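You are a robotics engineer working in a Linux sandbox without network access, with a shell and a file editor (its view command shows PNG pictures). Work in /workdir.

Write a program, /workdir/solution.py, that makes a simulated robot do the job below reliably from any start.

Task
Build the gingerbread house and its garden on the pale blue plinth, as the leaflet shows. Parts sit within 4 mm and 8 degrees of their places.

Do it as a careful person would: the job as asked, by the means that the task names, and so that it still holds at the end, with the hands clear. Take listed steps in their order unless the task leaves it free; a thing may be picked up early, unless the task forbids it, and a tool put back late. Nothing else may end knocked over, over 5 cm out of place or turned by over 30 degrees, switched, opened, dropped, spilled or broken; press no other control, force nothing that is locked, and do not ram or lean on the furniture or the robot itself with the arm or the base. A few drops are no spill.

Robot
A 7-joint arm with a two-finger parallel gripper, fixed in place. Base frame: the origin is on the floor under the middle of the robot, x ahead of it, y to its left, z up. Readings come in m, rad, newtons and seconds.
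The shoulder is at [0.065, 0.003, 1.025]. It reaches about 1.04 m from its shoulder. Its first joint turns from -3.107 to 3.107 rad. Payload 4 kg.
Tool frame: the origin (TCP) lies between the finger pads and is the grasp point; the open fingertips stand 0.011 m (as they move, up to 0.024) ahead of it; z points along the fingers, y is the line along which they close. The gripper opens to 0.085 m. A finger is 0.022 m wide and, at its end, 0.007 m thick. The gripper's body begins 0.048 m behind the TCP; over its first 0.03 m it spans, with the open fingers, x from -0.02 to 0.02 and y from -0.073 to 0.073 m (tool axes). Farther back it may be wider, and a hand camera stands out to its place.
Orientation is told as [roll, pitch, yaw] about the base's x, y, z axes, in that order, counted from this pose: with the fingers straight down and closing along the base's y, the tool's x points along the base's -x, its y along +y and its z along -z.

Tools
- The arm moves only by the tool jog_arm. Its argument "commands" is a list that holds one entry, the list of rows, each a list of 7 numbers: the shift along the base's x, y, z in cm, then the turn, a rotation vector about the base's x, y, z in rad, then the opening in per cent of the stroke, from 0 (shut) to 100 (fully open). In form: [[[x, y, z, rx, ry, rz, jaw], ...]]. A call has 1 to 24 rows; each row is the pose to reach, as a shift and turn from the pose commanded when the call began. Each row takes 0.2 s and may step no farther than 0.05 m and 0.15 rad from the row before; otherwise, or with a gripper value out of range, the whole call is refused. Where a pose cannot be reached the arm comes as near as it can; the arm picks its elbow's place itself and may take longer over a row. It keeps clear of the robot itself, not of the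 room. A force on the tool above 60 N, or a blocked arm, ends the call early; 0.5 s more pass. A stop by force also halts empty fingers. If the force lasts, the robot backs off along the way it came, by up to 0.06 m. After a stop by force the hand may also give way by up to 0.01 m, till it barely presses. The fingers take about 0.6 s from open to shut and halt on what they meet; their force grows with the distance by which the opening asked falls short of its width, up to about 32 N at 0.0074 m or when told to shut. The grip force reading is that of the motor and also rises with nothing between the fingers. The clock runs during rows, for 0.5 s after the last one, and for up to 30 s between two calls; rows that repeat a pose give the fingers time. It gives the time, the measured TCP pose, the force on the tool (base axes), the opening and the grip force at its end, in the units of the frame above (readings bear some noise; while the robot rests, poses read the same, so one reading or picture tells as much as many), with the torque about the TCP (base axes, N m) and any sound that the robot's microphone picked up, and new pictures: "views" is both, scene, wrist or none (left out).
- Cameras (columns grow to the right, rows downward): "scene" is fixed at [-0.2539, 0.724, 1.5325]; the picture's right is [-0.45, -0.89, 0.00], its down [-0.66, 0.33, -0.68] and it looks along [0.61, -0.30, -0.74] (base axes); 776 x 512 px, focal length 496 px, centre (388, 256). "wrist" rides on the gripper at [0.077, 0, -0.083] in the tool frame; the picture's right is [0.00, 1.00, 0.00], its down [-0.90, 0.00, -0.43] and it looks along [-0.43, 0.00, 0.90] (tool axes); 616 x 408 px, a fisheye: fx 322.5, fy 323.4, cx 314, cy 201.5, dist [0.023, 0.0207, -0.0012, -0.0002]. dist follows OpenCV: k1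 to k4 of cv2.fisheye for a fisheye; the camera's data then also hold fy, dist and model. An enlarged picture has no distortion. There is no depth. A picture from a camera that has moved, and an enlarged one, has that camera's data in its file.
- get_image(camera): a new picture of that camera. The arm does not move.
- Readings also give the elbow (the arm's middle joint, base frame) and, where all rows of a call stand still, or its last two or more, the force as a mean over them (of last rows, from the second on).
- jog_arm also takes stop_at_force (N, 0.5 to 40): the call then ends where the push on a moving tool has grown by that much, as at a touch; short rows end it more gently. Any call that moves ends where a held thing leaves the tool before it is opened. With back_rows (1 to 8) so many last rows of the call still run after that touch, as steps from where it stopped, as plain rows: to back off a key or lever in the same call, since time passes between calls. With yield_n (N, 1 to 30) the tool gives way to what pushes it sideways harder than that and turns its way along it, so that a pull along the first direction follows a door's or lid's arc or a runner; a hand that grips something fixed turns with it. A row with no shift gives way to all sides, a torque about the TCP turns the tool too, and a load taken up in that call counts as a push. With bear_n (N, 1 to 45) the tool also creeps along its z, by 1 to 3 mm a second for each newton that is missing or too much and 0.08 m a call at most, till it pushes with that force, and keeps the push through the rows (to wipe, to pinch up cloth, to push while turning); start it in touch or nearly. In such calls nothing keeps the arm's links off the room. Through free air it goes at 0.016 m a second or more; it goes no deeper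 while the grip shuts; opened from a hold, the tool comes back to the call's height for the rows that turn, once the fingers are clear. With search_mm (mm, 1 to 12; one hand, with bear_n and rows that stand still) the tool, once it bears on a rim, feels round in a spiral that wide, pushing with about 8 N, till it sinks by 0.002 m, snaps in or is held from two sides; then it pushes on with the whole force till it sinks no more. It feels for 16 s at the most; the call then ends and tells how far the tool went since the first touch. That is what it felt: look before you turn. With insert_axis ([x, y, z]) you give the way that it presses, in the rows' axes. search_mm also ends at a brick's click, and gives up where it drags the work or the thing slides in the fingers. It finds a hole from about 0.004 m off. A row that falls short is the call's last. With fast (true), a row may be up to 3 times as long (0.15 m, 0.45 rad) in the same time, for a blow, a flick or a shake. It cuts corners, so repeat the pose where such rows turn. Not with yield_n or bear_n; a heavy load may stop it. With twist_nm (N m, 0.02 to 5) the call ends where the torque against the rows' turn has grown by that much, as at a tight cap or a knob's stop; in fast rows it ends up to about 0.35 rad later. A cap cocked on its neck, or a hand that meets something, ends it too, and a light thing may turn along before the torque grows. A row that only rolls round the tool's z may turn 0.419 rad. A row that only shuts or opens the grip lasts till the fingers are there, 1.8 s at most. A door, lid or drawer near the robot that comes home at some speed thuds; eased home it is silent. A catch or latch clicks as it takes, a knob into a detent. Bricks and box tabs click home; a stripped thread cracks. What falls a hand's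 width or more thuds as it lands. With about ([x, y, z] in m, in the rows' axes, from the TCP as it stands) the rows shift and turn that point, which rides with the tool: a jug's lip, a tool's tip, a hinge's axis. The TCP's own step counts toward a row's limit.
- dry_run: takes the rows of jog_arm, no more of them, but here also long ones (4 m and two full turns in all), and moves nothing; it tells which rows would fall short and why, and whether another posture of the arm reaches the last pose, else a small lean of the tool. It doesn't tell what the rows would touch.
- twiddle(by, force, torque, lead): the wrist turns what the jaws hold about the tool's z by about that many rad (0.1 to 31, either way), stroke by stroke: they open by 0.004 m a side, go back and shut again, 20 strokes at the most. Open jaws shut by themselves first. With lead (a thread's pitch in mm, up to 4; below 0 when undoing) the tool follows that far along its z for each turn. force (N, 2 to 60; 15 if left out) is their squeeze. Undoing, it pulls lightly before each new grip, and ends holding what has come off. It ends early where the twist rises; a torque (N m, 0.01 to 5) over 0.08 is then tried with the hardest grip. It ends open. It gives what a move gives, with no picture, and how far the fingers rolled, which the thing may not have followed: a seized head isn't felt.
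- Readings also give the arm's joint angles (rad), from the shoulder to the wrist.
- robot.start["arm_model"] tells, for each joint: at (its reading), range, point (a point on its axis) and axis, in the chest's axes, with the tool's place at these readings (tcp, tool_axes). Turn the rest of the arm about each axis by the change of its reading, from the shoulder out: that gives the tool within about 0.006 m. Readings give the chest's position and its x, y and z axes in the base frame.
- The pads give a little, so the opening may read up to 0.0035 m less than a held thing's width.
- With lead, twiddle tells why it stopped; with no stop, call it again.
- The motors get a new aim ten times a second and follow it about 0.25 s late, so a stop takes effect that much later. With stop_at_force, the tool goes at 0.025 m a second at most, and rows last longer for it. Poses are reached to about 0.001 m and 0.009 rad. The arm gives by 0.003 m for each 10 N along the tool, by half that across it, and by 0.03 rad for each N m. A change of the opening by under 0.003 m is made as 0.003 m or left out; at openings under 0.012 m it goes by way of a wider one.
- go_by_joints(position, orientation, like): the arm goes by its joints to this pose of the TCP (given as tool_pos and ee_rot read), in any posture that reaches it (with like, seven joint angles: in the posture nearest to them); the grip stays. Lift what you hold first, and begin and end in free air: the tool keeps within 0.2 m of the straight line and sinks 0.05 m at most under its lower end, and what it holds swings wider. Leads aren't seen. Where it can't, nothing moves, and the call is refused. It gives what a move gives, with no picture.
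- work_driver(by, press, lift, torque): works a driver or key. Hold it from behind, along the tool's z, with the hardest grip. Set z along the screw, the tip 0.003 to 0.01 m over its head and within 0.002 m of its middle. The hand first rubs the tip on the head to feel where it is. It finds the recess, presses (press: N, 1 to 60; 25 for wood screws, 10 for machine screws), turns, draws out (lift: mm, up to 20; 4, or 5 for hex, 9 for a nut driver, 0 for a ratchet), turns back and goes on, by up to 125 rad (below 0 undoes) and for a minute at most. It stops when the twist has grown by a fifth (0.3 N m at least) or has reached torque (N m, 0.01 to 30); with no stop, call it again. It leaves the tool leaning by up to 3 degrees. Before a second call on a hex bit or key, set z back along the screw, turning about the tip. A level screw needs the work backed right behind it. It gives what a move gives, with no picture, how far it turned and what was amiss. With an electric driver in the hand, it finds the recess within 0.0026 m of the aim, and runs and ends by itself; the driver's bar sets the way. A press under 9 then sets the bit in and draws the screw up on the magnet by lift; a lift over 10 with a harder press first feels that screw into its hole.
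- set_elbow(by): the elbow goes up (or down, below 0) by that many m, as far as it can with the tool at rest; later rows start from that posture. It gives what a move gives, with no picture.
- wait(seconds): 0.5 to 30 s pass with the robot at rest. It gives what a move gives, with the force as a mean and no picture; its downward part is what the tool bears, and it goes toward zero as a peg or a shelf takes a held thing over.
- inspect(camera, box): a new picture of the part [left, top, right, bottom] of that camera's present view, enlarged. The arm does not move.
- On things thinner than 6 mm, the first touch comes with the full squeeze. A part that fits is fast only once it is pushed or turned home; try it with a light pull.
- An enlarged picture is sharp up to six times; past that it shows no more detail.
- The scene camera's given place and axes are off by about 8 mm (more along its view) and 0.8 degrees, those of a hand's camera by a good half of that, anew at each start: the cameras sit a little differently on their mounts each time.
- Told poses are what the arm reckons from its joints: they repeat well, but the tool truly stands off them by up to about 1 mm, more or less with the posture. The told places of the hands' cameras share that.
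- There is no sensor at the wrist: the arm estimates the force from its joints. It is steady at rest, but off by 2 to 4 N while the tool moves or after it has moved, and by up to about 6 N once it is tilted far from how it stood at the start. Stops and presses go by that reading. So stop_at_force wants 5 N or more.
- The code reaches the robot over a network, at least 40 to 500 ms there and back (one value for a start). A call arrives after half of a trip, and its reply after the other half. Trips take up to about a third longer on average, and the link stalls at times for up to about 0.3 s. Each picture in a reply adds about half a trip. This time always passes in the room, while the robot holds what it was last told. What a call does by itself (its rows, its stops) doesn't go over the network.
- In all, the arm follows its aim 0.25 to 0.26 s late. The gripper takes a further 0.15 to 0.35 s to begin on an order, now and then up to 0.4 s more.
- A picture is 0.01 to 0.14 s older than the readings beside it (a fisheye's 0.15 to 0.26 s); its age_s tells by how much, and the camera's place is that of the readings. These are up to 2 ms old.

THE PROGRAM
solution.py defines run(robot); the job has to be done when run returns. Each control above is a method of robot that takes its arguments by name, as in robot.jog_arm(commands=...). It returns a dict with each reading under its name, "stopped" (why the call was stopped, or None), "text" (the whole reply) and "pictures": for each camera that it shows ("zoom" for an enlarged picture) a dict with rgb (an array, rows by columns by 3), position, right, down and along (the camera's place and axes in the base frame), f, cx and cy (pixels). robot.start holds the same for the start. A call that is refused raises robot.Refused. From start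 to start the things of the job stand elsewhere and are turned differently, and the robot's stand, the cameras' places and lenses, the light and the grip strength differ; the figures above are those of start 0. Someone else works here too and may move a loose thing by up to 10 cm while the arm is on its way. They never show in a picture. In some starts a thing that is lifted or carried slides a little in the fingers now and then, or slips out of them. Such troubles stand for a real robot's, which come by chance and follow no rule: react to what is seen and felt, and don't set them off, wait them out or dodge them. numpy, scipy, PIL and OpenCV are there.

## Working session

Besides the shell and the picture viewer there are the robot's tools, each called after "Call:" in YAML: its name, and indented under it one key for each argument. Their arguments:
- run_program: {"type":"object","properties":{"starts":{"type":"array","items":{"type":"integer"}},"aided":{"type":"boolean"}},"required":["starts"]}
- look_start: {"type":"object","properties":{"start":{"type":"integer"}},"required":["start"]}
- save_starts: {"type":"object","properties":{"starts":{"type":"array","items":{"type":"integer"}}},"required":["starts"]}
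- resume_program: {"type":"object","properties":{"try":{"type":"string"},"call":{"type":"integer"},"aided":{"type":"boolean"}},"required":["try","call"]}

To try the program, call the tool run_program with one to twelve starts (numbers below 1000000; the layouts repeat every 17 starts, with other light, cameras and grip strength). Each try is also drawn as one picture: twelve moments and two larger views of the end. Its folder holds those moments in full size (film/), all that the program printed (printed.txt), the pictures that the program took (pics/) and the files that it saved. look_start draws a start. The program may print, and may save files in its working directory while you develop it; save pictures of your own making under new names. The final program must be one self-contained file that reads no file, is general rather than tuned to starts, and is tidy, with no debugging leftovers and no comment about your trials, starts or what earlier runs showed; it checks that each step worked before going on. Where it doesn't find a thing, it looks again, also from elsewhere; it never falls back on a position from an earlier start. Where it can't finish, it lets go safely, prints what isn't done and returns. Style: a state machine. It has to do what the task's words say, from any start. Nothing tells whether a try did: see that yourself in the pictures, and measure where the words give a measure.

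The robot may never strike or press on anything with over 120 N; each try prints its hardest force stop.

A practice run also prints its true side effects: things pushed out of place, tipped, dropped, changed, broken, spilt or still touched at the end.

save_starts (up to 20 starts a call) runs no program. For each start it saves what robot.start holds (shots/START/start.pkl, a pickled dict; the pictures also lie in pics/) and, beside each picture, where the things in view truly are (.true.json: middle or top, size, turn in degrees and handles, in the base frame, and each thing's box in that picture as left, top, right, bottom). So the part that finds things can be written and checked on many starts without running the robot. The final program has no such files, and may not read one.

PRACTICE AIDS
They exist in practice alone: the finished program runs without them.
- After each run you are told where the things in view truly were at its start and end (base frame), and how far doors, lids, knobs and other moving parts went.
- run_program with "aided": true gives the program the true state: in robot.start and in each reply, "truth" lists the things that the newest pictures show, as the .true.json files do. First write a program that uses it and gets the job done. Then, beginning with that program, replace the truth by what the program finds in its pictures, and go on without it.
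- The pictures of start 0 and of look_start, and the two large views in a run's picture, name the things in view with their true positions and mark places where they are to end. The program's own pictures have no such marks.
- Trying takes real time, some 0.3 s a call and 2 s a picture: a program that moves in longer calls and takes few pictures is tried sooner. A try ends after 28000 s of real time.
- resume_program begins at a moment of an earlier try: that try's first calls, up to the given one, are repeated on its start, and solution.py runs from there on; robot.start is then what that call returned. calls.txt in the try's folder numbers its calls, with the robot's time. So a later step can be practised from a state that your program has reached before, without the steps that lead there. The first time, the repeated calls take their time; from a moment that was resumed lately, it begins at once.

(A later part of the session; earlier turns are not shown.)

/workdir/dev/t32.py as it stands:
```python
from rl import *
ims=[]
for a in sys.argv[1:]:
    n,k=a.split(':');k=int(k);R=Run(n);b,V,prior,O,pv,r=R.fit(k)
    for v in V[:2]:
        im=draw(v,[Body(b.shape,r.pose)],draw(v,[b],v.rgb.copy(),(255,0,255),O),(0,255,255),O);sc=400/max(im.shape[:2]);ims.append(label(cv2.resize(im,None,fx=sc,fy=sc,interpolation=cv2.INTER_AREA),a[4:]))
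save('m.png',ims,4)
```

View /workdir/runs/026_start54/film.png

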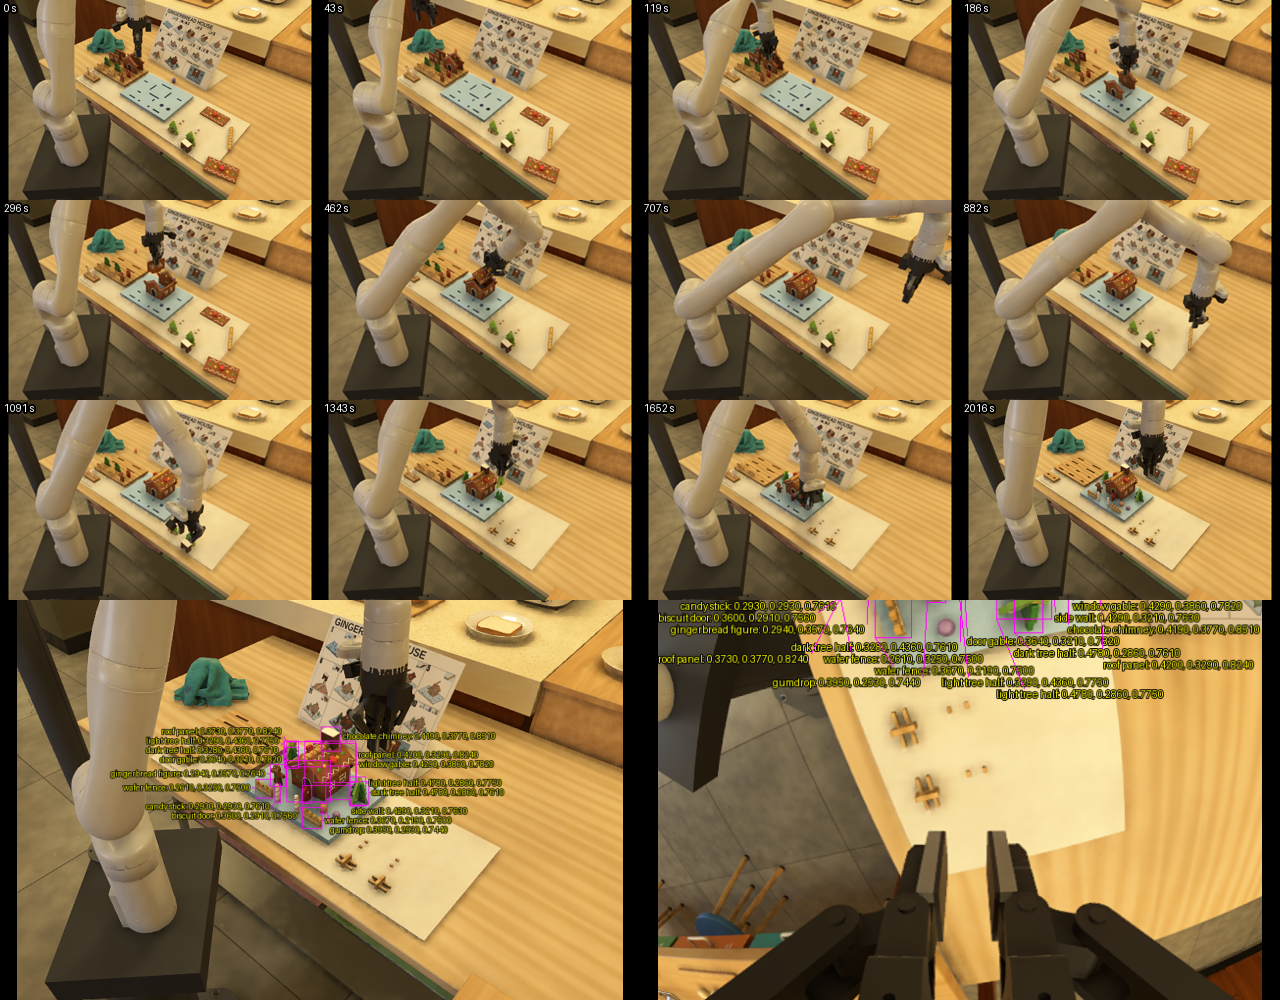

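```bash
cd /workdir/dev && python t32.py 026_start54:75 026_start54:76 026_start54:78 026_start54:79 026_start54:80 026_start54:81 026_start54:83 026_start54:95
```

```text
(no output)
```

View /workdir/pics/m.png

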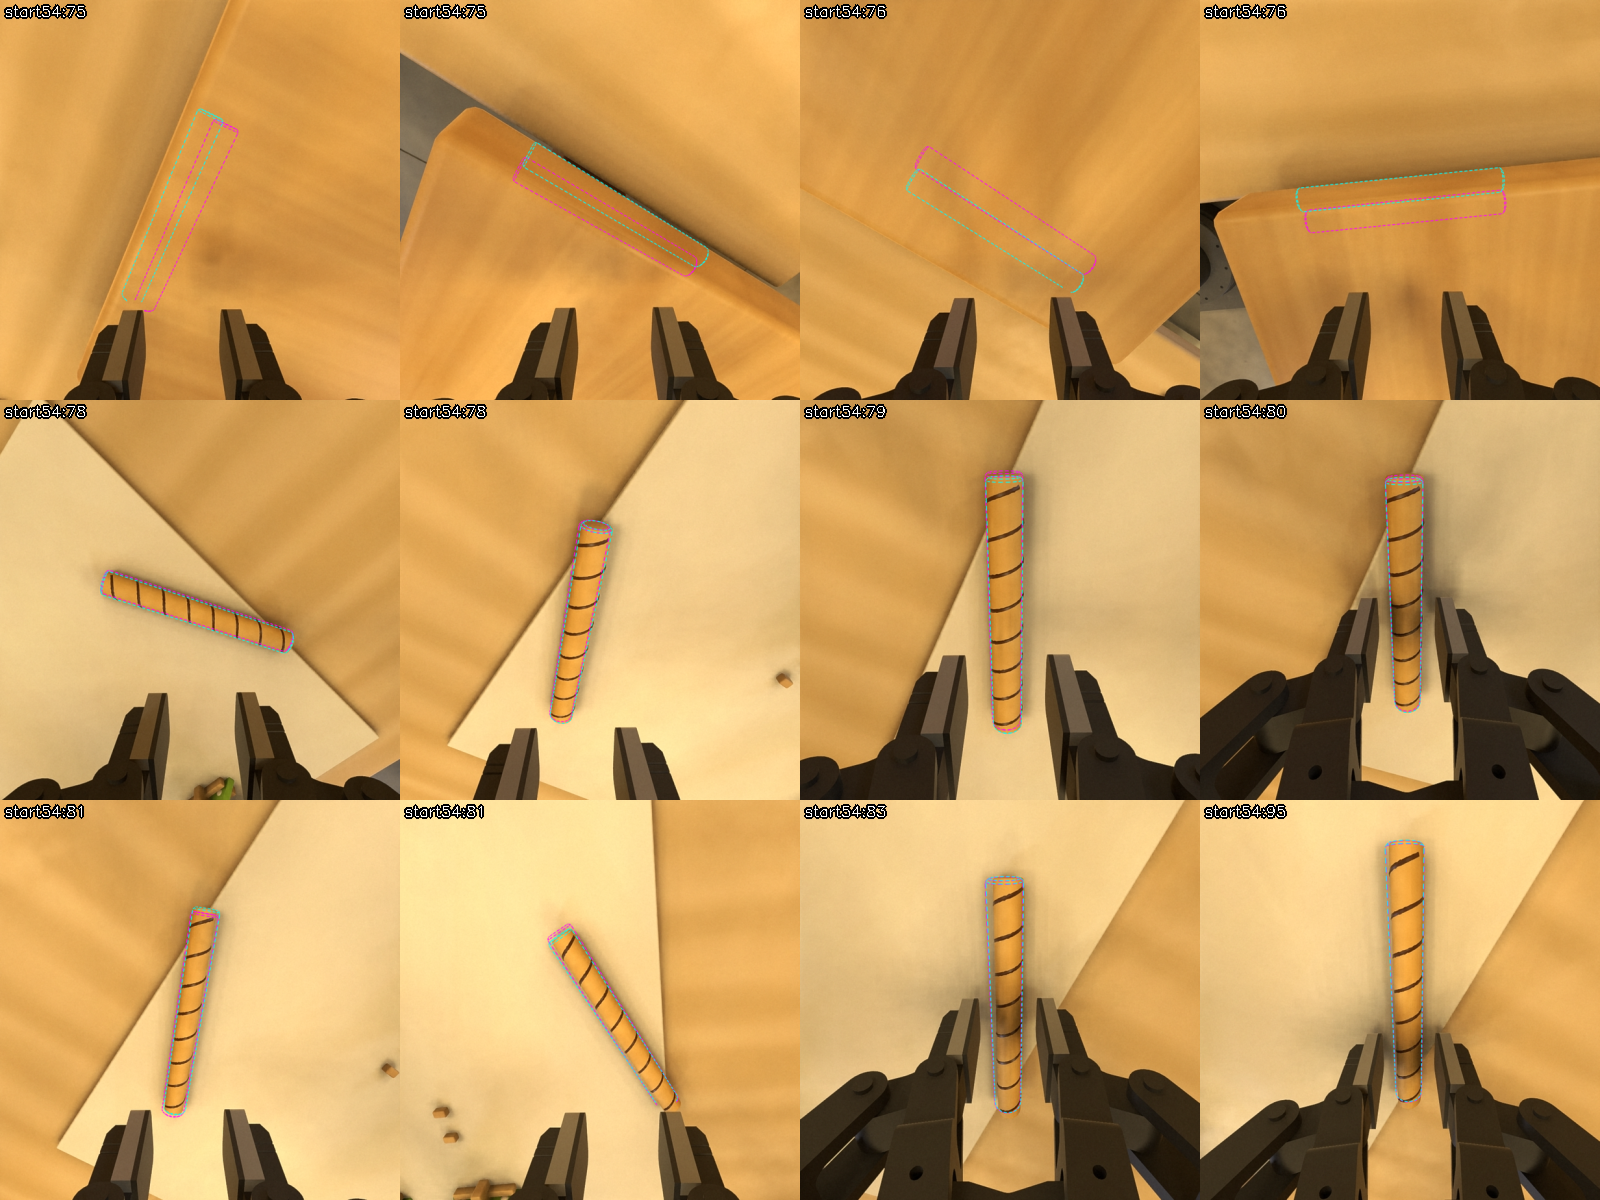

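```bash
cd /workdir && for a in 10.5 6.2 16.8 16.6 8.0; do echo "ask $a:"; grep -h "ask $a " runs/02[0-46]_*/log.txt | awk '{print $4}' | sort -t/ -k2 -n | awk '{a[NR]=$0}END{if(NR>70){for(i=1;i<=6;i++)printf "%s ",a[i];printf "... (%d) median %s ... ",NR,a[int(NR/2)];for(i=NR-22;i<=NR;i++)printf "%s ",a[i]}else for(i=1;i<=NR;i++)printf "%s ",a[i];print ""}'; done; sed -n 430,436p runs/026_start54/calls.txt; ls runs/026_start54 | head; grep -l "ask 10.5 -> .*/\([5-9]\|1[0-9]\)\." runs/02*/log.txt; cat dev/x_roll.py dev/x_grip.py | head -60
```

```text
ask 10.5:
11.3/0.5 10.9/0.6 11.3/0.8 10.9/1.4 10.9/1.5 12.1/1.6 11.5/2.3 11.5/2.3 11.7/2.3 12.0/2.8 12.0/2.8 12.0/2.8 12.0/3.2 12.0/3.2 11.9/3.3 12.1/3.3 12.0/3.4 12.2/3.4 11.6/3.6 11.5/3.7 11.7/3.7 11.9/3.8 12.0/3.9 12.1/3.9 11.2/4.0 11.5/4.0 11.9/4.1 11.6/4.2 11.8/4.2 11.6/4.3 11.8/4.3 11.5/4.6 11.7/4.8 9.7/5.6 9.7/6.5 9.4/10.1 
ask 6.2:
6.7/0.3 6.8/0.3 6.8/0.5 6.8/0.5 6.8/0.5 6.9/0.5 ... (435) median 6.7/2.8 ... 7.1/5.2 7.3/5.2 6.6/5.3 6.8/5.3 6.8/5.3 6.9/5.3 6.8/5.4 6.8/5.4 7.2/5.5 6.8/5.6 7.2/5.6 7.3/5.6 6.8/5.7 6.9/5.7 6.9/5.8 7.2/5.8 6.8/5.9 7.3/5.9 6.8/6.3 6.8/6.4 6.8/6.4 6.8/6.6 6.8/6.7 
ask 16.8:
17.6/0.4 17.5/0.6 17.5/0.7 17.5/0.7 17.6/0.7 17.6/0.7 18.0/0.7 17.5/0.9 17.6/0.9 17.6/0.9 17.5/1.0 17.5/1.0 17.6/1.0 17.6/1.0 17.6/1.0 17.5/1.1 17.5/1.1 17.6/1.1 16.8/1.2 17.5/1.2 17.6/1.2 17.6/1.2 17.7/1.2 17.5/1.3 17.5/1.4 17.5/1.4 17.6/1.4 17.6/1.4 17.5/1.6 17.5/1.6 17.5/1.6 17.5/1.6 17.6/1.6 17.6/1.6 17.6/1.6 17.6/1.6 17.6/1.6 17.7/1.6 17.5/1.7 17.5/1.7 17.5/1.7 17.6/1.7 17.5/1.8 17.6/1.8 17.7/1.8 17.5/1.9 17.6/1.9 17.7/1.9 17.5/2.0 17.6/2.0 17.6/2.0 17.6/2.0 17.6/2.0 17.5/2.2 17.5/2.2 17.5/2.2 17.5/2.2 17.5/2.3 17.5/2.3 17.1/3.5 
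ask 16.6:
17.6/1.0 17.6/1.0 17.5/1.1 17.5/1.2 17.6/1.3 16.8/1.4 ... (75) median 17.5/2.1 ... 17.6/2.4 17.6/2.4 17.5/2.5 17.5/2.5 17.5/2.5 17.5/2.5 17.5/2.5 17.6/2.5 17.6/2.5 17.7/2.5 17.6/2.6 17.1/2.7 17.6/2.7 17.5/2.8 17.6/2.8 17.0/2.9 17.6/2.9 17.6/3.0 17.6/3.0 17.5/3.3 17.6/3.4 17.6/3.5 17.3/3.6 
ask 8.0:
10.0/2.2 9.9/2.9 10.0/3.1 10.1/3.1 10.0/3.4 10.0/3.8 9.9/4.4 10.0/4.5 10.1/4.6 10.1/4.8 9.9/4.9 10.1/5.1 9.9/5.1 9.9/5.2 9.9/5.3 10.0/5.8 10.0/5.9 9.9/5.9 10.0/6.1 9.9/6.4 9.9/6.7 9.6/7.1 9.9/7.5 10.1/7.6 9.9/9.9 10.1/10.8 10.0/11.0 10.1/11.2 10.0/11.3 10.0/11.6 9.9/11.8 10.0/12.3 10.1/12.6 10.0/14.2 10.1/14.2 10.0/14.6 10.1/15.1 9.9/16.1 9.9/16.2 10.1/16.7 9.9/17.5 10.1/17.9 9.9/17.9 10.0/18.1 10.1/18.7 9.9/19.3 10.0/20.0 9.9/21.8 9.9/21.9 10.0/23.0 9.9/24.9 10.1/27.0 
430 803.2 s jog_arm
431 803.6 s inspect
432 805.8 s jog_arm
433 807.7 s jog_arm
434 809.6 s jog_arm
435 811.7 s jog_arm
436 814.0 s jog_arm
calls.txt
film
film.png
log.pkl
log.txt
pics
printed.txt
solution.py
runs/026_start54/log.txt
_parts0=parts_in_order
def parts_in_order():
    P=_parts0()
    for p in P: p.done = p.name not in ('ridge roll',)
    return P
def _g(self):
    a=self.arm; p=self.part; K=inverse(self.kit); say('SWEEP',(placed(K,p.body.middle)/MM).round(1))
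    base=a.aim; g=self.bench.ground(p.body.middle)[2]
    tip=placed(base,[0,0,fingertip(14)*MM])[2]
    a.move(shifted(base,(g+2.5*MM-tip)*UP),speed=.02,stop_at_force=8)
    ims=[]
    for ask in (13.4,12.4,11.5,10.5,10.5,10.5,12.4,9.8):
        a.grip(ask); s=f'SWEEP {ask}: {a.width:.1f}/{a.squeeze:.1f}'
        for k in range(3): a.rest(); s+=f' {a.width:.1f}/{a.squeeze:.1f}'
        say(s)
        v=self.cameras.close_up('wrist',placed(a.pose,box(14,16,(10,28))*MM)); ims.append(cv2.resize(v.rgb,(400,400)))
        a.grip(21)
    cv2.imwrite('sweep.png',np.vstack([np.hstack(ims[:4]),np.hstack(ims[4:])])[:,:,::-1])
    a.grip(26); a.move(shifted(a.aim,60*MM*UP))
    self.part.done=True
    return self.finish
Builder.grip=_g
def _pl(self,part):
    def work_out(grasp, least):
        pick=self.pick(part,part.pose,grasp,45-least)
        return pick and Plan(least+pick.cost,grasp,pick,Place(0,part.pose,[],(),None,0),False)
    return cheapest([(g.cost,functools.partial(work_out,g)) for g in part.kind.grasps])
Planner.plan=_pl
_parts0=parts_in_order
def parts_in_order():
    P=_parts0()
    for p in P: p.done = p.name not in ('purple gumdrop','right candy stick','left roof panel','chimney')
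    return P
def _g(self):
    a=self.arm; w=self.plan.grasp.width; say('SWEEP',self.part.name,w)
    for d in (0.3,0.5,0.7,0.9,1.1,1.3,1.5,1.7,2.0):
        s=f'SWEEP {d}:'
        for k in range(3):
            a.grip(w-d); s+=f' {a.width:.1f}/{a.squeeze:.1f}'
            a.grip(w+6+k*.37)
        say(s)
    a.grip(w+12); a.move(shifted(a.aim,60*MM*UP)); self.part.done=True
    return self.choose
Builder.grip=_g
def _pl(self,part):
    def work_out(grasp, least):
        pick=self.pick(part,grasp,100-least)
        return pick and Plan(least+pick.cost,grasp,pick,Place(0,part.pose,[],None,0),(),False)
    return cheapest([(g.cost,functools.partial(work_out,g)) for g in part.kind.grasps])
Planner.plan=_pl
```

```bash
cd /workdir && grep -H SWEEP runs/*/log.txt | sed 's/runs.//;s/.log.txt//' | cut -c1-120; for d in runs/02[0-46]_*; do awk -v n=$(basename $d) '/^\[/&&($4=="reach"){p=$5" "$6} /ask 10.5/{s=s" ask>"$4} /^\[/&&p=="ridge roll"&&$4~/^(carry|approach|align|insert|release)$/{s=s" "substr($5,2)"/"substr($6,2)} END{if(s)print n,s}' $d/log.txt; done
```

```text
018_start26:SWEEP left roof panel 18
018_start26:SWEEP 0.3: 18.0/0.0 18.0/0.1 18.0/0.0
018_start26:SWEEP 0.5: 18.0/3.0 18.0/0.5 18.0/0.6
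018_start26:SWEEP 0.7: 18.0/2.6 18.0/0.9 18.0/0.1
018_start26:SWEEP 0.9: 18.0/3.2 18.0/4.0 18.0/1.6
018_start26:SWEEP 1.1: 18.0/3.3 18.0/4.1 18.0/4.4
018_start26:SWEEP 1.3: 18.0/4.4 18.0/4.2 18.0/4.4
018_start26:SWEEP 1.5: 18.0/7.8 18.0/4.5 18.0/4.4
018_start26:SWEEP 1.7: 18.0/5.8 18.0/5.8 18.0/5.7
018_start26:SWEEP 2.0: 18.0/11.3 18.0/11.5 18.0/10.8
018_start26:SWEEP chimney 22
018_start26:SWEEP 0.3: 22.7/1.6 22.7/3.2 22.7/4.2
018_start26:SWEEP 0.5: 22.7/4.3 22.7/4.3 22.7/4.2
018_start26:SWEEP 0.7: 22.7/4.2 22.7/4.8 22.7/4.1
018_start26:SWEEP right candy stick 10
018_start26:SWEEP 0.3: 10.0/0.2 10.0/0.0 10.0/0.0
018_start26:SWEEP 0.5: 10.0/0.1 10.0/0.1 10.0/0.2
018_start26:SWEEP 0.7: 10.0/4.9 10.0/2.5 10.0/1.2
018_start26:SWEEP 0.9: 10.0/0.7 10.0/0.2 10.0/0.5
018_start26:SWEEP 1.1: 10.0/6.1 10.0/3.2 10.0/1.7
018_start26:SWEEP right candy stick 10
018_start26:SWEEP 0.3: 9.5/1.5 9.5/1.4 9.5/0.5
018_start26:SWEEP 0.5: 9.5/1.6 9.5/1.5 10.0/1.6
018_start26:SWEEP 0.7: 10.0/1.7 8.8/1.7 10.0/1.2
018_start26:SWEEP 0.9: 10.5/1.2 8.8/1.2 10.0/1.0
018_start26:SWEEP 1.1: 8.8/1.6 10.0/1.2 8.5/1.2
018_start26:SWEEP 1.3: 8.8/0.9 8.5/0.5 9.2/0.9
018_start26:SWEEP 1.5: 8.5/1.1 9.2/1.4 9.2/0.9
018_start26:SWEEP 1.7: 8.8/1.4 8.0/1.7 8.0/1.3
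018_start26:SWEEP 2.0: 8.5/1.2 7.5/0.9 7.5/1.9
018_start30:SWEEP left roof panel 18
018_start30:SWEEP 0.3: 17.9/0.1 17.9/0.1 17.9/0.1
018_start30:SWEEP 0.5: 17.9/0.1 17.9/0.0 17.9/0.0
018_start30:SWEEP 0.7: 17.9/2.3 17.9/0.4 17.9/2.2
018_start30:SWEEP 0.9: 17.9/2.9 17.9/2.2 17.9/2.9
018_start30:SWEEP 1.1: 17.9/3.1 17.9/2.7 17.9/3.1
018_start30:SWEEP 1.3: 17.9/3.1 17.9/2.6 17.9/3.4
018_start30:SWEEP 1.5: 17.9/3.6 17.9/3.2 17.9/2.6
018_start30:SWEEP 1.7: 17.9/4.1 17.9/3.0 17.9/3.9
018_start30:SWEEP 2.0: 17.9/5.3 17.9/6.8 17.9/6.6
018_start30:SWEEP chimney 22
018_start30:SWEEP 0.3: 22.4/2.8 22.4/3.4 22.4/2.9
018_start30:SWEEP 0.5: 22.4/2.8 22.4/2.5 22.4/3.0
018_start30:SWEEP 0.7: 22.7/3.0 22.7/2.9 22.4/3.1
018_start30:SWEEP 0.9: 22.4/3.6 22.4/2.5 22.4/3.3
018_start30:SWEEP 1.1: 22.4/4.4 22.7/4.1 22.4/3.9
018_start30:SWEEP 1.3: 22.7/6.1 22.4/5.8 22.4/6.5
018_start30:SWEEP 1.5: 22.4/6.1 22.4/6.3 22.4/6.1
018_start30:SWEEP 1.7: 22.4/5.9 22.4/6.1 22.4/6.1
018_start30:SWEEP 2.0: 22.4/6.1 22.4/6.1 22.4/6.4
018_start30:SWEEP purple gumdrop 18
018_start30:SWEEP 0.3: 17.9/0.0 17.9/0.1 17.9/0.0
018_start30:SWEEP 0.5: 17.6/1.5 17.9/0.8 17.9/0.1
018_start30:SWEEP 0.7: 17.6/1.5 17.9/1.0 17.9/0.5
018_start30:SWEEP 0.9: 17.6/1.3 17.6/0.7 17.6/1.6
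018_start30:SWEEP 1.1: 17.6/1.4 17.6/2.0 17.6/0.7
018_start30:SWEEP 1.3: 17.6/2.4 17.6/2.8 17.6/3.6
018_start30:SWEEP 1.5: 17.6/3.4 17.6/2.7 17.6/3.3
018_start30:SWEEP 1.7: 17.6/3.0 17.6/3.3 17.6/2.8
018_start30:SWEEP 2.0: 17.3/5.3 17.3/4.0 17.6/2.7
018_start30:SWEEP right candy stick 10
018_start30:SWEEP 0.3: 9.9/0.2 9.9/0.0 9.9/0.1
018_start30:SWEEP 0.5: 9.9/0.1 9.9/0.1 9.9/0.0
018_start30:SWEEP 0.7: 9.9/3.7 9.9/1.8 9.9/1.2
018_start30:SWEEP 0.9: 9.9/0.8 9.9/0.5 9.9/0.7
018_start30:SWEEP 1.1: 9.9/0.1 9.9/0.0 9.9/0.1
018_start30:SWEEP 1.3: 9.9/5.6 9.9/15.6 9.9/30.7
018_start30:SWEEP 1.5: 9.9/30.7 9.9/31.1 9.9/30.9
018_start30:SWEEP 1.7: 9.9/5.7 9.9/17.6 9.9/5.2
018_start30:SWEEP 2.0: 9.9/6.8 9.9/16.5 9.9/4.9
018_start31:SWEEP left roof panel 18
018_start31:SWEEP 0.3: 18.0/0.4 18.0/0.5 18.0/0.0
018_start31:SWEEP 0.5: 18.0/0.1 18.0/0.0 18.0/0.1
018_start31:SWEEP 0.7: 18.0/2.1 18.0/0.6 18.0/0.7
018_start31:SWEEP 0.9: 18.0/1.9 18.0/2.6 18.0/3.3
018_start31:SWEEP 1.1: 18.0/3.2 18.0/2.6 18.0/2.8
018_start31:SWEEP 1.3: 18.0/3.2 18.0/3.1 18.0/3.3
018_start31:SWEEP 1.5: 18.0/3.8 18.0/3.7 18.0/3.7
018_start31:SWEEP 1.7: 18.0/6.5 18.0/6.5 18.0/6.1
018_start31:SWEEP 2.0: 18.0/8.0 18.0/8.3 18.0/7.6
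018_start31:SWEEP chimney 36
018_start31:SWEEP 0.3: 36.8/0.4 36.4/3.2 36.4/3.0
018_start31:SWEEP 0.5: 36.4/3.5 36.4/3.7 36.4/2.7
018_start31:SWEEP 0.7: 36.4/3.2 36.4/2.9 36.4/2.8
018_start31:SWEEP 0.9: 36.0/31.0 36.4/4.6 36.4/3.4
018_start31:SWEEP 1.1: 36.4/4.2 36.4/3.5 36.4/4.0
018_start31:SWEEP 1.3: 36.4/8.1 36.4/6.1 36.4/6.3
018_start31:SWEEP 1.5: 36.4/7.9 36.4/8.2 36.4/7.9
018_start31:SWEEP 1.7: 36.4/8.2 36.4/8.1 36.4/8.0
018_start31:SWEEP 2.0: 36.4/8.6 36.4/8.7 36.4/8.8
018_start31:SWEEP purple gumdrop 18
018_start31:SWEEP 0.3: 18.0/0.8 18.0/0.0 18.0/0.1
018_start31:SWEEP 0.5: 18.0/0.1 18.0/0.1 18.0/0.0
018_start31:SWEEP 0.7: 17.6/1.6 17.6/0.9 18.0/0.8
018_start31:SWEEP 0.9: 17.6/2.2 17.6/1.0 17.6/2.3
018_start31:SWEEP 1.1: 17.6/1.2 17.6/2.1 17.6/0.9
018_start31:SWEEP 1.3: 17.6/2.0 17.6/3.7 17.6/2.8
018_start31:SWEEP 1.5: 17.6/3.1 17.6/3.3 17.6/3.4
018_start31:SWEEP 1.7: 17.6/2.6 17.6/3.3 17.6/3.1
018_start31:SWEEP right candy stick 10
018_start31:SWEEP 0.3: 10.0/1.7 10.0/0.3 10.0/0.5
018_start31:SWEEP 0.5: 10.0/0.1 10.0/0.2 10.0/0.0
018_start31:SWEEP 0.7: 10.0/0.0 10.0/0.0 10.0/0.0
018_start31:SWEEP 0.9: 10.0/0.1 10.0/0.1 10.0/0.1
018_start31:SWEEP 1.1: 10.0/4.9 10.0/2.6 10.0/1.5
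018_start31:SWEEP right candy stick 10
018_start31:SWEEP 0.3: 10.0/1.7 10.0/0.6 10.0/0.4
018_start31:SWEEP 0.5: 10.0/0.6 10.0/0.3 10.0/0.7
018_start31:SWEEP 0.7: 10.0/0.5 10.0/0.1 10.0/0.4
018_start31:SWEEP 0.9: 10.0/0.3 10.0/0.1 10.0/0.4
018_start31:SWEEP 1.1: 10.0/0.8 10.0/4.7 10.0/2.2
021_start34:SWEEP [ -56.5 -234.8   -8.5]
021_start34:SWEEP h2.0 F[-0.  1.  2.] |13.4: 13.5/0.1 13.5/0.1 |12.9: 13.2/0.9 13.5/0.6 |12.4: 12.7/1.1 12.4/0.1 |11.9: 
021_start34:SWEEP h4.0 F[0. 1. 1.] |13.4: 13.5/0.0 13.5/0.1 |12.9: 12.7/0.1 12.7/0.1 |12.4: 12.7/0.0 12.7/0.0 |11.9: 11.
021_start34:SWEEP h6.5 F[-0.  1. -0.] |13.4: 14.0/0.0 14.0/0.0 |12.9: 12.7/0.1 12.7/0.1 |12.4: 12.7/0.1 12.7/0.2 |11.9: 
021_start34:SWEEP 3 [ -56.5 -235.1   -9.5]
021_start36:SWEEP [-156.4 -425.2   -8.7]
021_start36:SWEEP [-155.6 -425.3   -8.7]
021_start36:SWEEP [-156.5 -425.6   -6.3]
021_start36:SWEEP [-155.7 -425.3   -8.5]
021_start36:SWEEP [-156.1 -425.7   -9.1]
021_start36:SWEEP [-155.5 -425.8   -8.8]
021_start36:SWEEP [-156.3 -426.4   -6.3]
021_start36:SWEEP h2.0 F[-3. -1.  9.] |13.4: 14.4/1.0 13.7/0.4 |12.9: 13.1/0.8 13.1/0.3 |12.4: 12.8/0.8 12.8/0.0 |11.9: 
021_start36:SWEEP h4.0 F[ 2. -1.  3.] |13.4: 13.1/0.5 13.7/0.3 |12.9: 13.1/0.6 13.7/0.5 |12.4: 12.8/1.0 12.8/0.6 |11.9: 
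021_start36:SWEEP h6.5 F[ 1. -2. -0.] |13.4: 13.7/0.0 13.7/0.1 |12.9: 13.7/0.1 12.4/0.0 |12.4: 12.4/0.0 12.4/0.0 |11.9: 
021_start36:SWEEP 3 [-158.  -427.8  -10.8]
022_start34:SWEEP [ -54.7 -234.9   -8.5]
022_start34:SWEEP 13.4: 13.5/0.0 13.5/0.1 13.5/0.1 13.5/0.0
022_start34:SWEEP 12.4: 11.9/3.3 11.9/3.6 11.9/3.2 11.9/3.2
022_start34:SWEEP 11.5: 12.4/2.1 12.4/1.7 12.4/1.6 12.4/1.1
022_start34:SWEEP 10.5: 11.9/3.2 11.9/3.2 11.9/3.2 11.9/3.6
022_start34:SWEEP 10.5: 11.9/2.8 11.9/2.8 11.9/2.5 11.9/2.9
022_start34:SWEEP 10.5: 11.9/2.8 11.9/2.6 11.9/2.7 11.9/3.2
022_start34:SWEEP 12.4: 12.4/0.0 12.4/0.1 12.4/0.0 12.4/0.0
022_start34:SWEEP 9.8: 10.5/0.9 10.5/0.4 10.5/0.1 10.5/0.7
023_start34  ask>11.9/3.8 11.9/3.7 11.9/3.1 11.9/3.8 11.9/3.4 11.9/3.5
023_start35  ask>11.7/4.8 11.7/4.0 11.7/4.6 11.7/4.1 11.7/4.8 11.7/4.1
023_start36  ask>12.1/3.3 12.1/3.2 12.1/2.7 12.1/3.1 12.1/2.8 12.1/3.2
023_start38  ask>12.0/2.8 12.0/3.0 12.0/2.7 12.0/2.1 12.0/2.7 12.0/2.9
023_start40  ask>11.5/4.0 11.5/3.7 11.5/4.0 11.5/4.0 11.5/4.4 11.5/3.4
023_start41  ask>12.0/3.2 12.0/3.5 12.0/4.2 12.0/4.1 12.0/3.5 12.0/3.4
024_start37  ask>11.9/3.3 11.9/2.8 11.9/3.3 11.9/3.3 11.9/3.0 11.6/2.8
024_start39  ask>11.7/3.7 11.7/3.9 11.7/4.0 11.7/3.8 11.7/4.0 11.7/3.5
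024_start42  ask>11.6/4.2 11.6/4.3 11.6/4.5 11.6/4.2 11.6/4.0 11.6/4.8
024_start43  ask>12.0/3.2 12.0/3.1 12.0/3.8 12.0/3.4 12.0/3.0 12.0/2.9
024_start45  ask>11.5/4.6 11.5/3.9 11.5/4.9 11.5/4.7 11.5/4.7 11.5/4.7
024_start46  ask>11.9/4.1 11.9/3.1 11.5/3.3 11.5/3.3 11.5/2.9 11.5/3.1 ask>10.9/1.5 ask>11.5/2.3 11.5/2.2 11.5/1.9 11.5/2.3 11.5/2.3 11.5/1.9 11.5/2.1
024_start47  ask>12.0/3.9 12.0/3.2 12.0/3.8 12.0/3.7 12.0/3.7 12.0/3.4
024_start48  ask>12.0/2.8 12.0/3.3 12.0/2.9 12.0/3.0 12.0/3.0 12.0/2.3
024_start49  ask>12.0/2.8 12.0/2.8 12.0/3.0 12.0/2.3 12.0/2.3 12.0/2.6
024_start50  ask>11.2/4.0 11.2/3.5 11.2/3.4 11.2/3.2 11.2/3.4 11.2/2.8
026_start44  ask>12.0/3.4 12.0/3.3 12.0/3.9 12.0/4.1 12.0/3.5 11.5/3.6
026_start49  ask>11.5/2.3 11.5/2.6 11.5/2.3 11.5/2.6 11.5/2.8 11.5/2.1
026_start51  ask>11.8/4.2 11.8/4.0 11.8/4.3 11.8/4.5 11.8/5.0 11.8/4.2
026_start52  ask>11.8/4.3 11.8/4.0 11.8/4.3 11.8/3.8 11.8/4.6 11.8/3.7
026_start53  ask>12.1/3.9 12.1/3.5 12.1/3.8 12.1/3.6 12.1/4.2 12.1/4.1
026_start54  ask>12.1/1.6 ask>9.4/10.1 ask>10.9/0.6 ask>11.3/0.5 ask>9.7/5.6 ask>11.3/0.8 ask>10.9/1.4 ask>9.7/6.5 ask>11.7/2.3 11.7/1.5 11.7/2.8 11.7/2.5 11.7/2.0 11.7/2.0
026_start55  ask>12.2/3.4 12.2/2.9 12.2/3.2 12.2/3.1 12.2/3.3 12.2/3.4
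026_start56  ask>11.6/3.6 11.6/3.1 11.6/3.8 11.6/3.0 11.6/3.8 11.6/3.2
026_start57  ask>11.6/4.3 11.6/4.5 11.6/3.9 11.6/4.8 11.6/4.4 11.6/5.0
026_start58  ask>11.5/3.7 11.5/4.6 11.5/4.1 11.5/4.4 11.5/4.1 11.5/3.8
```

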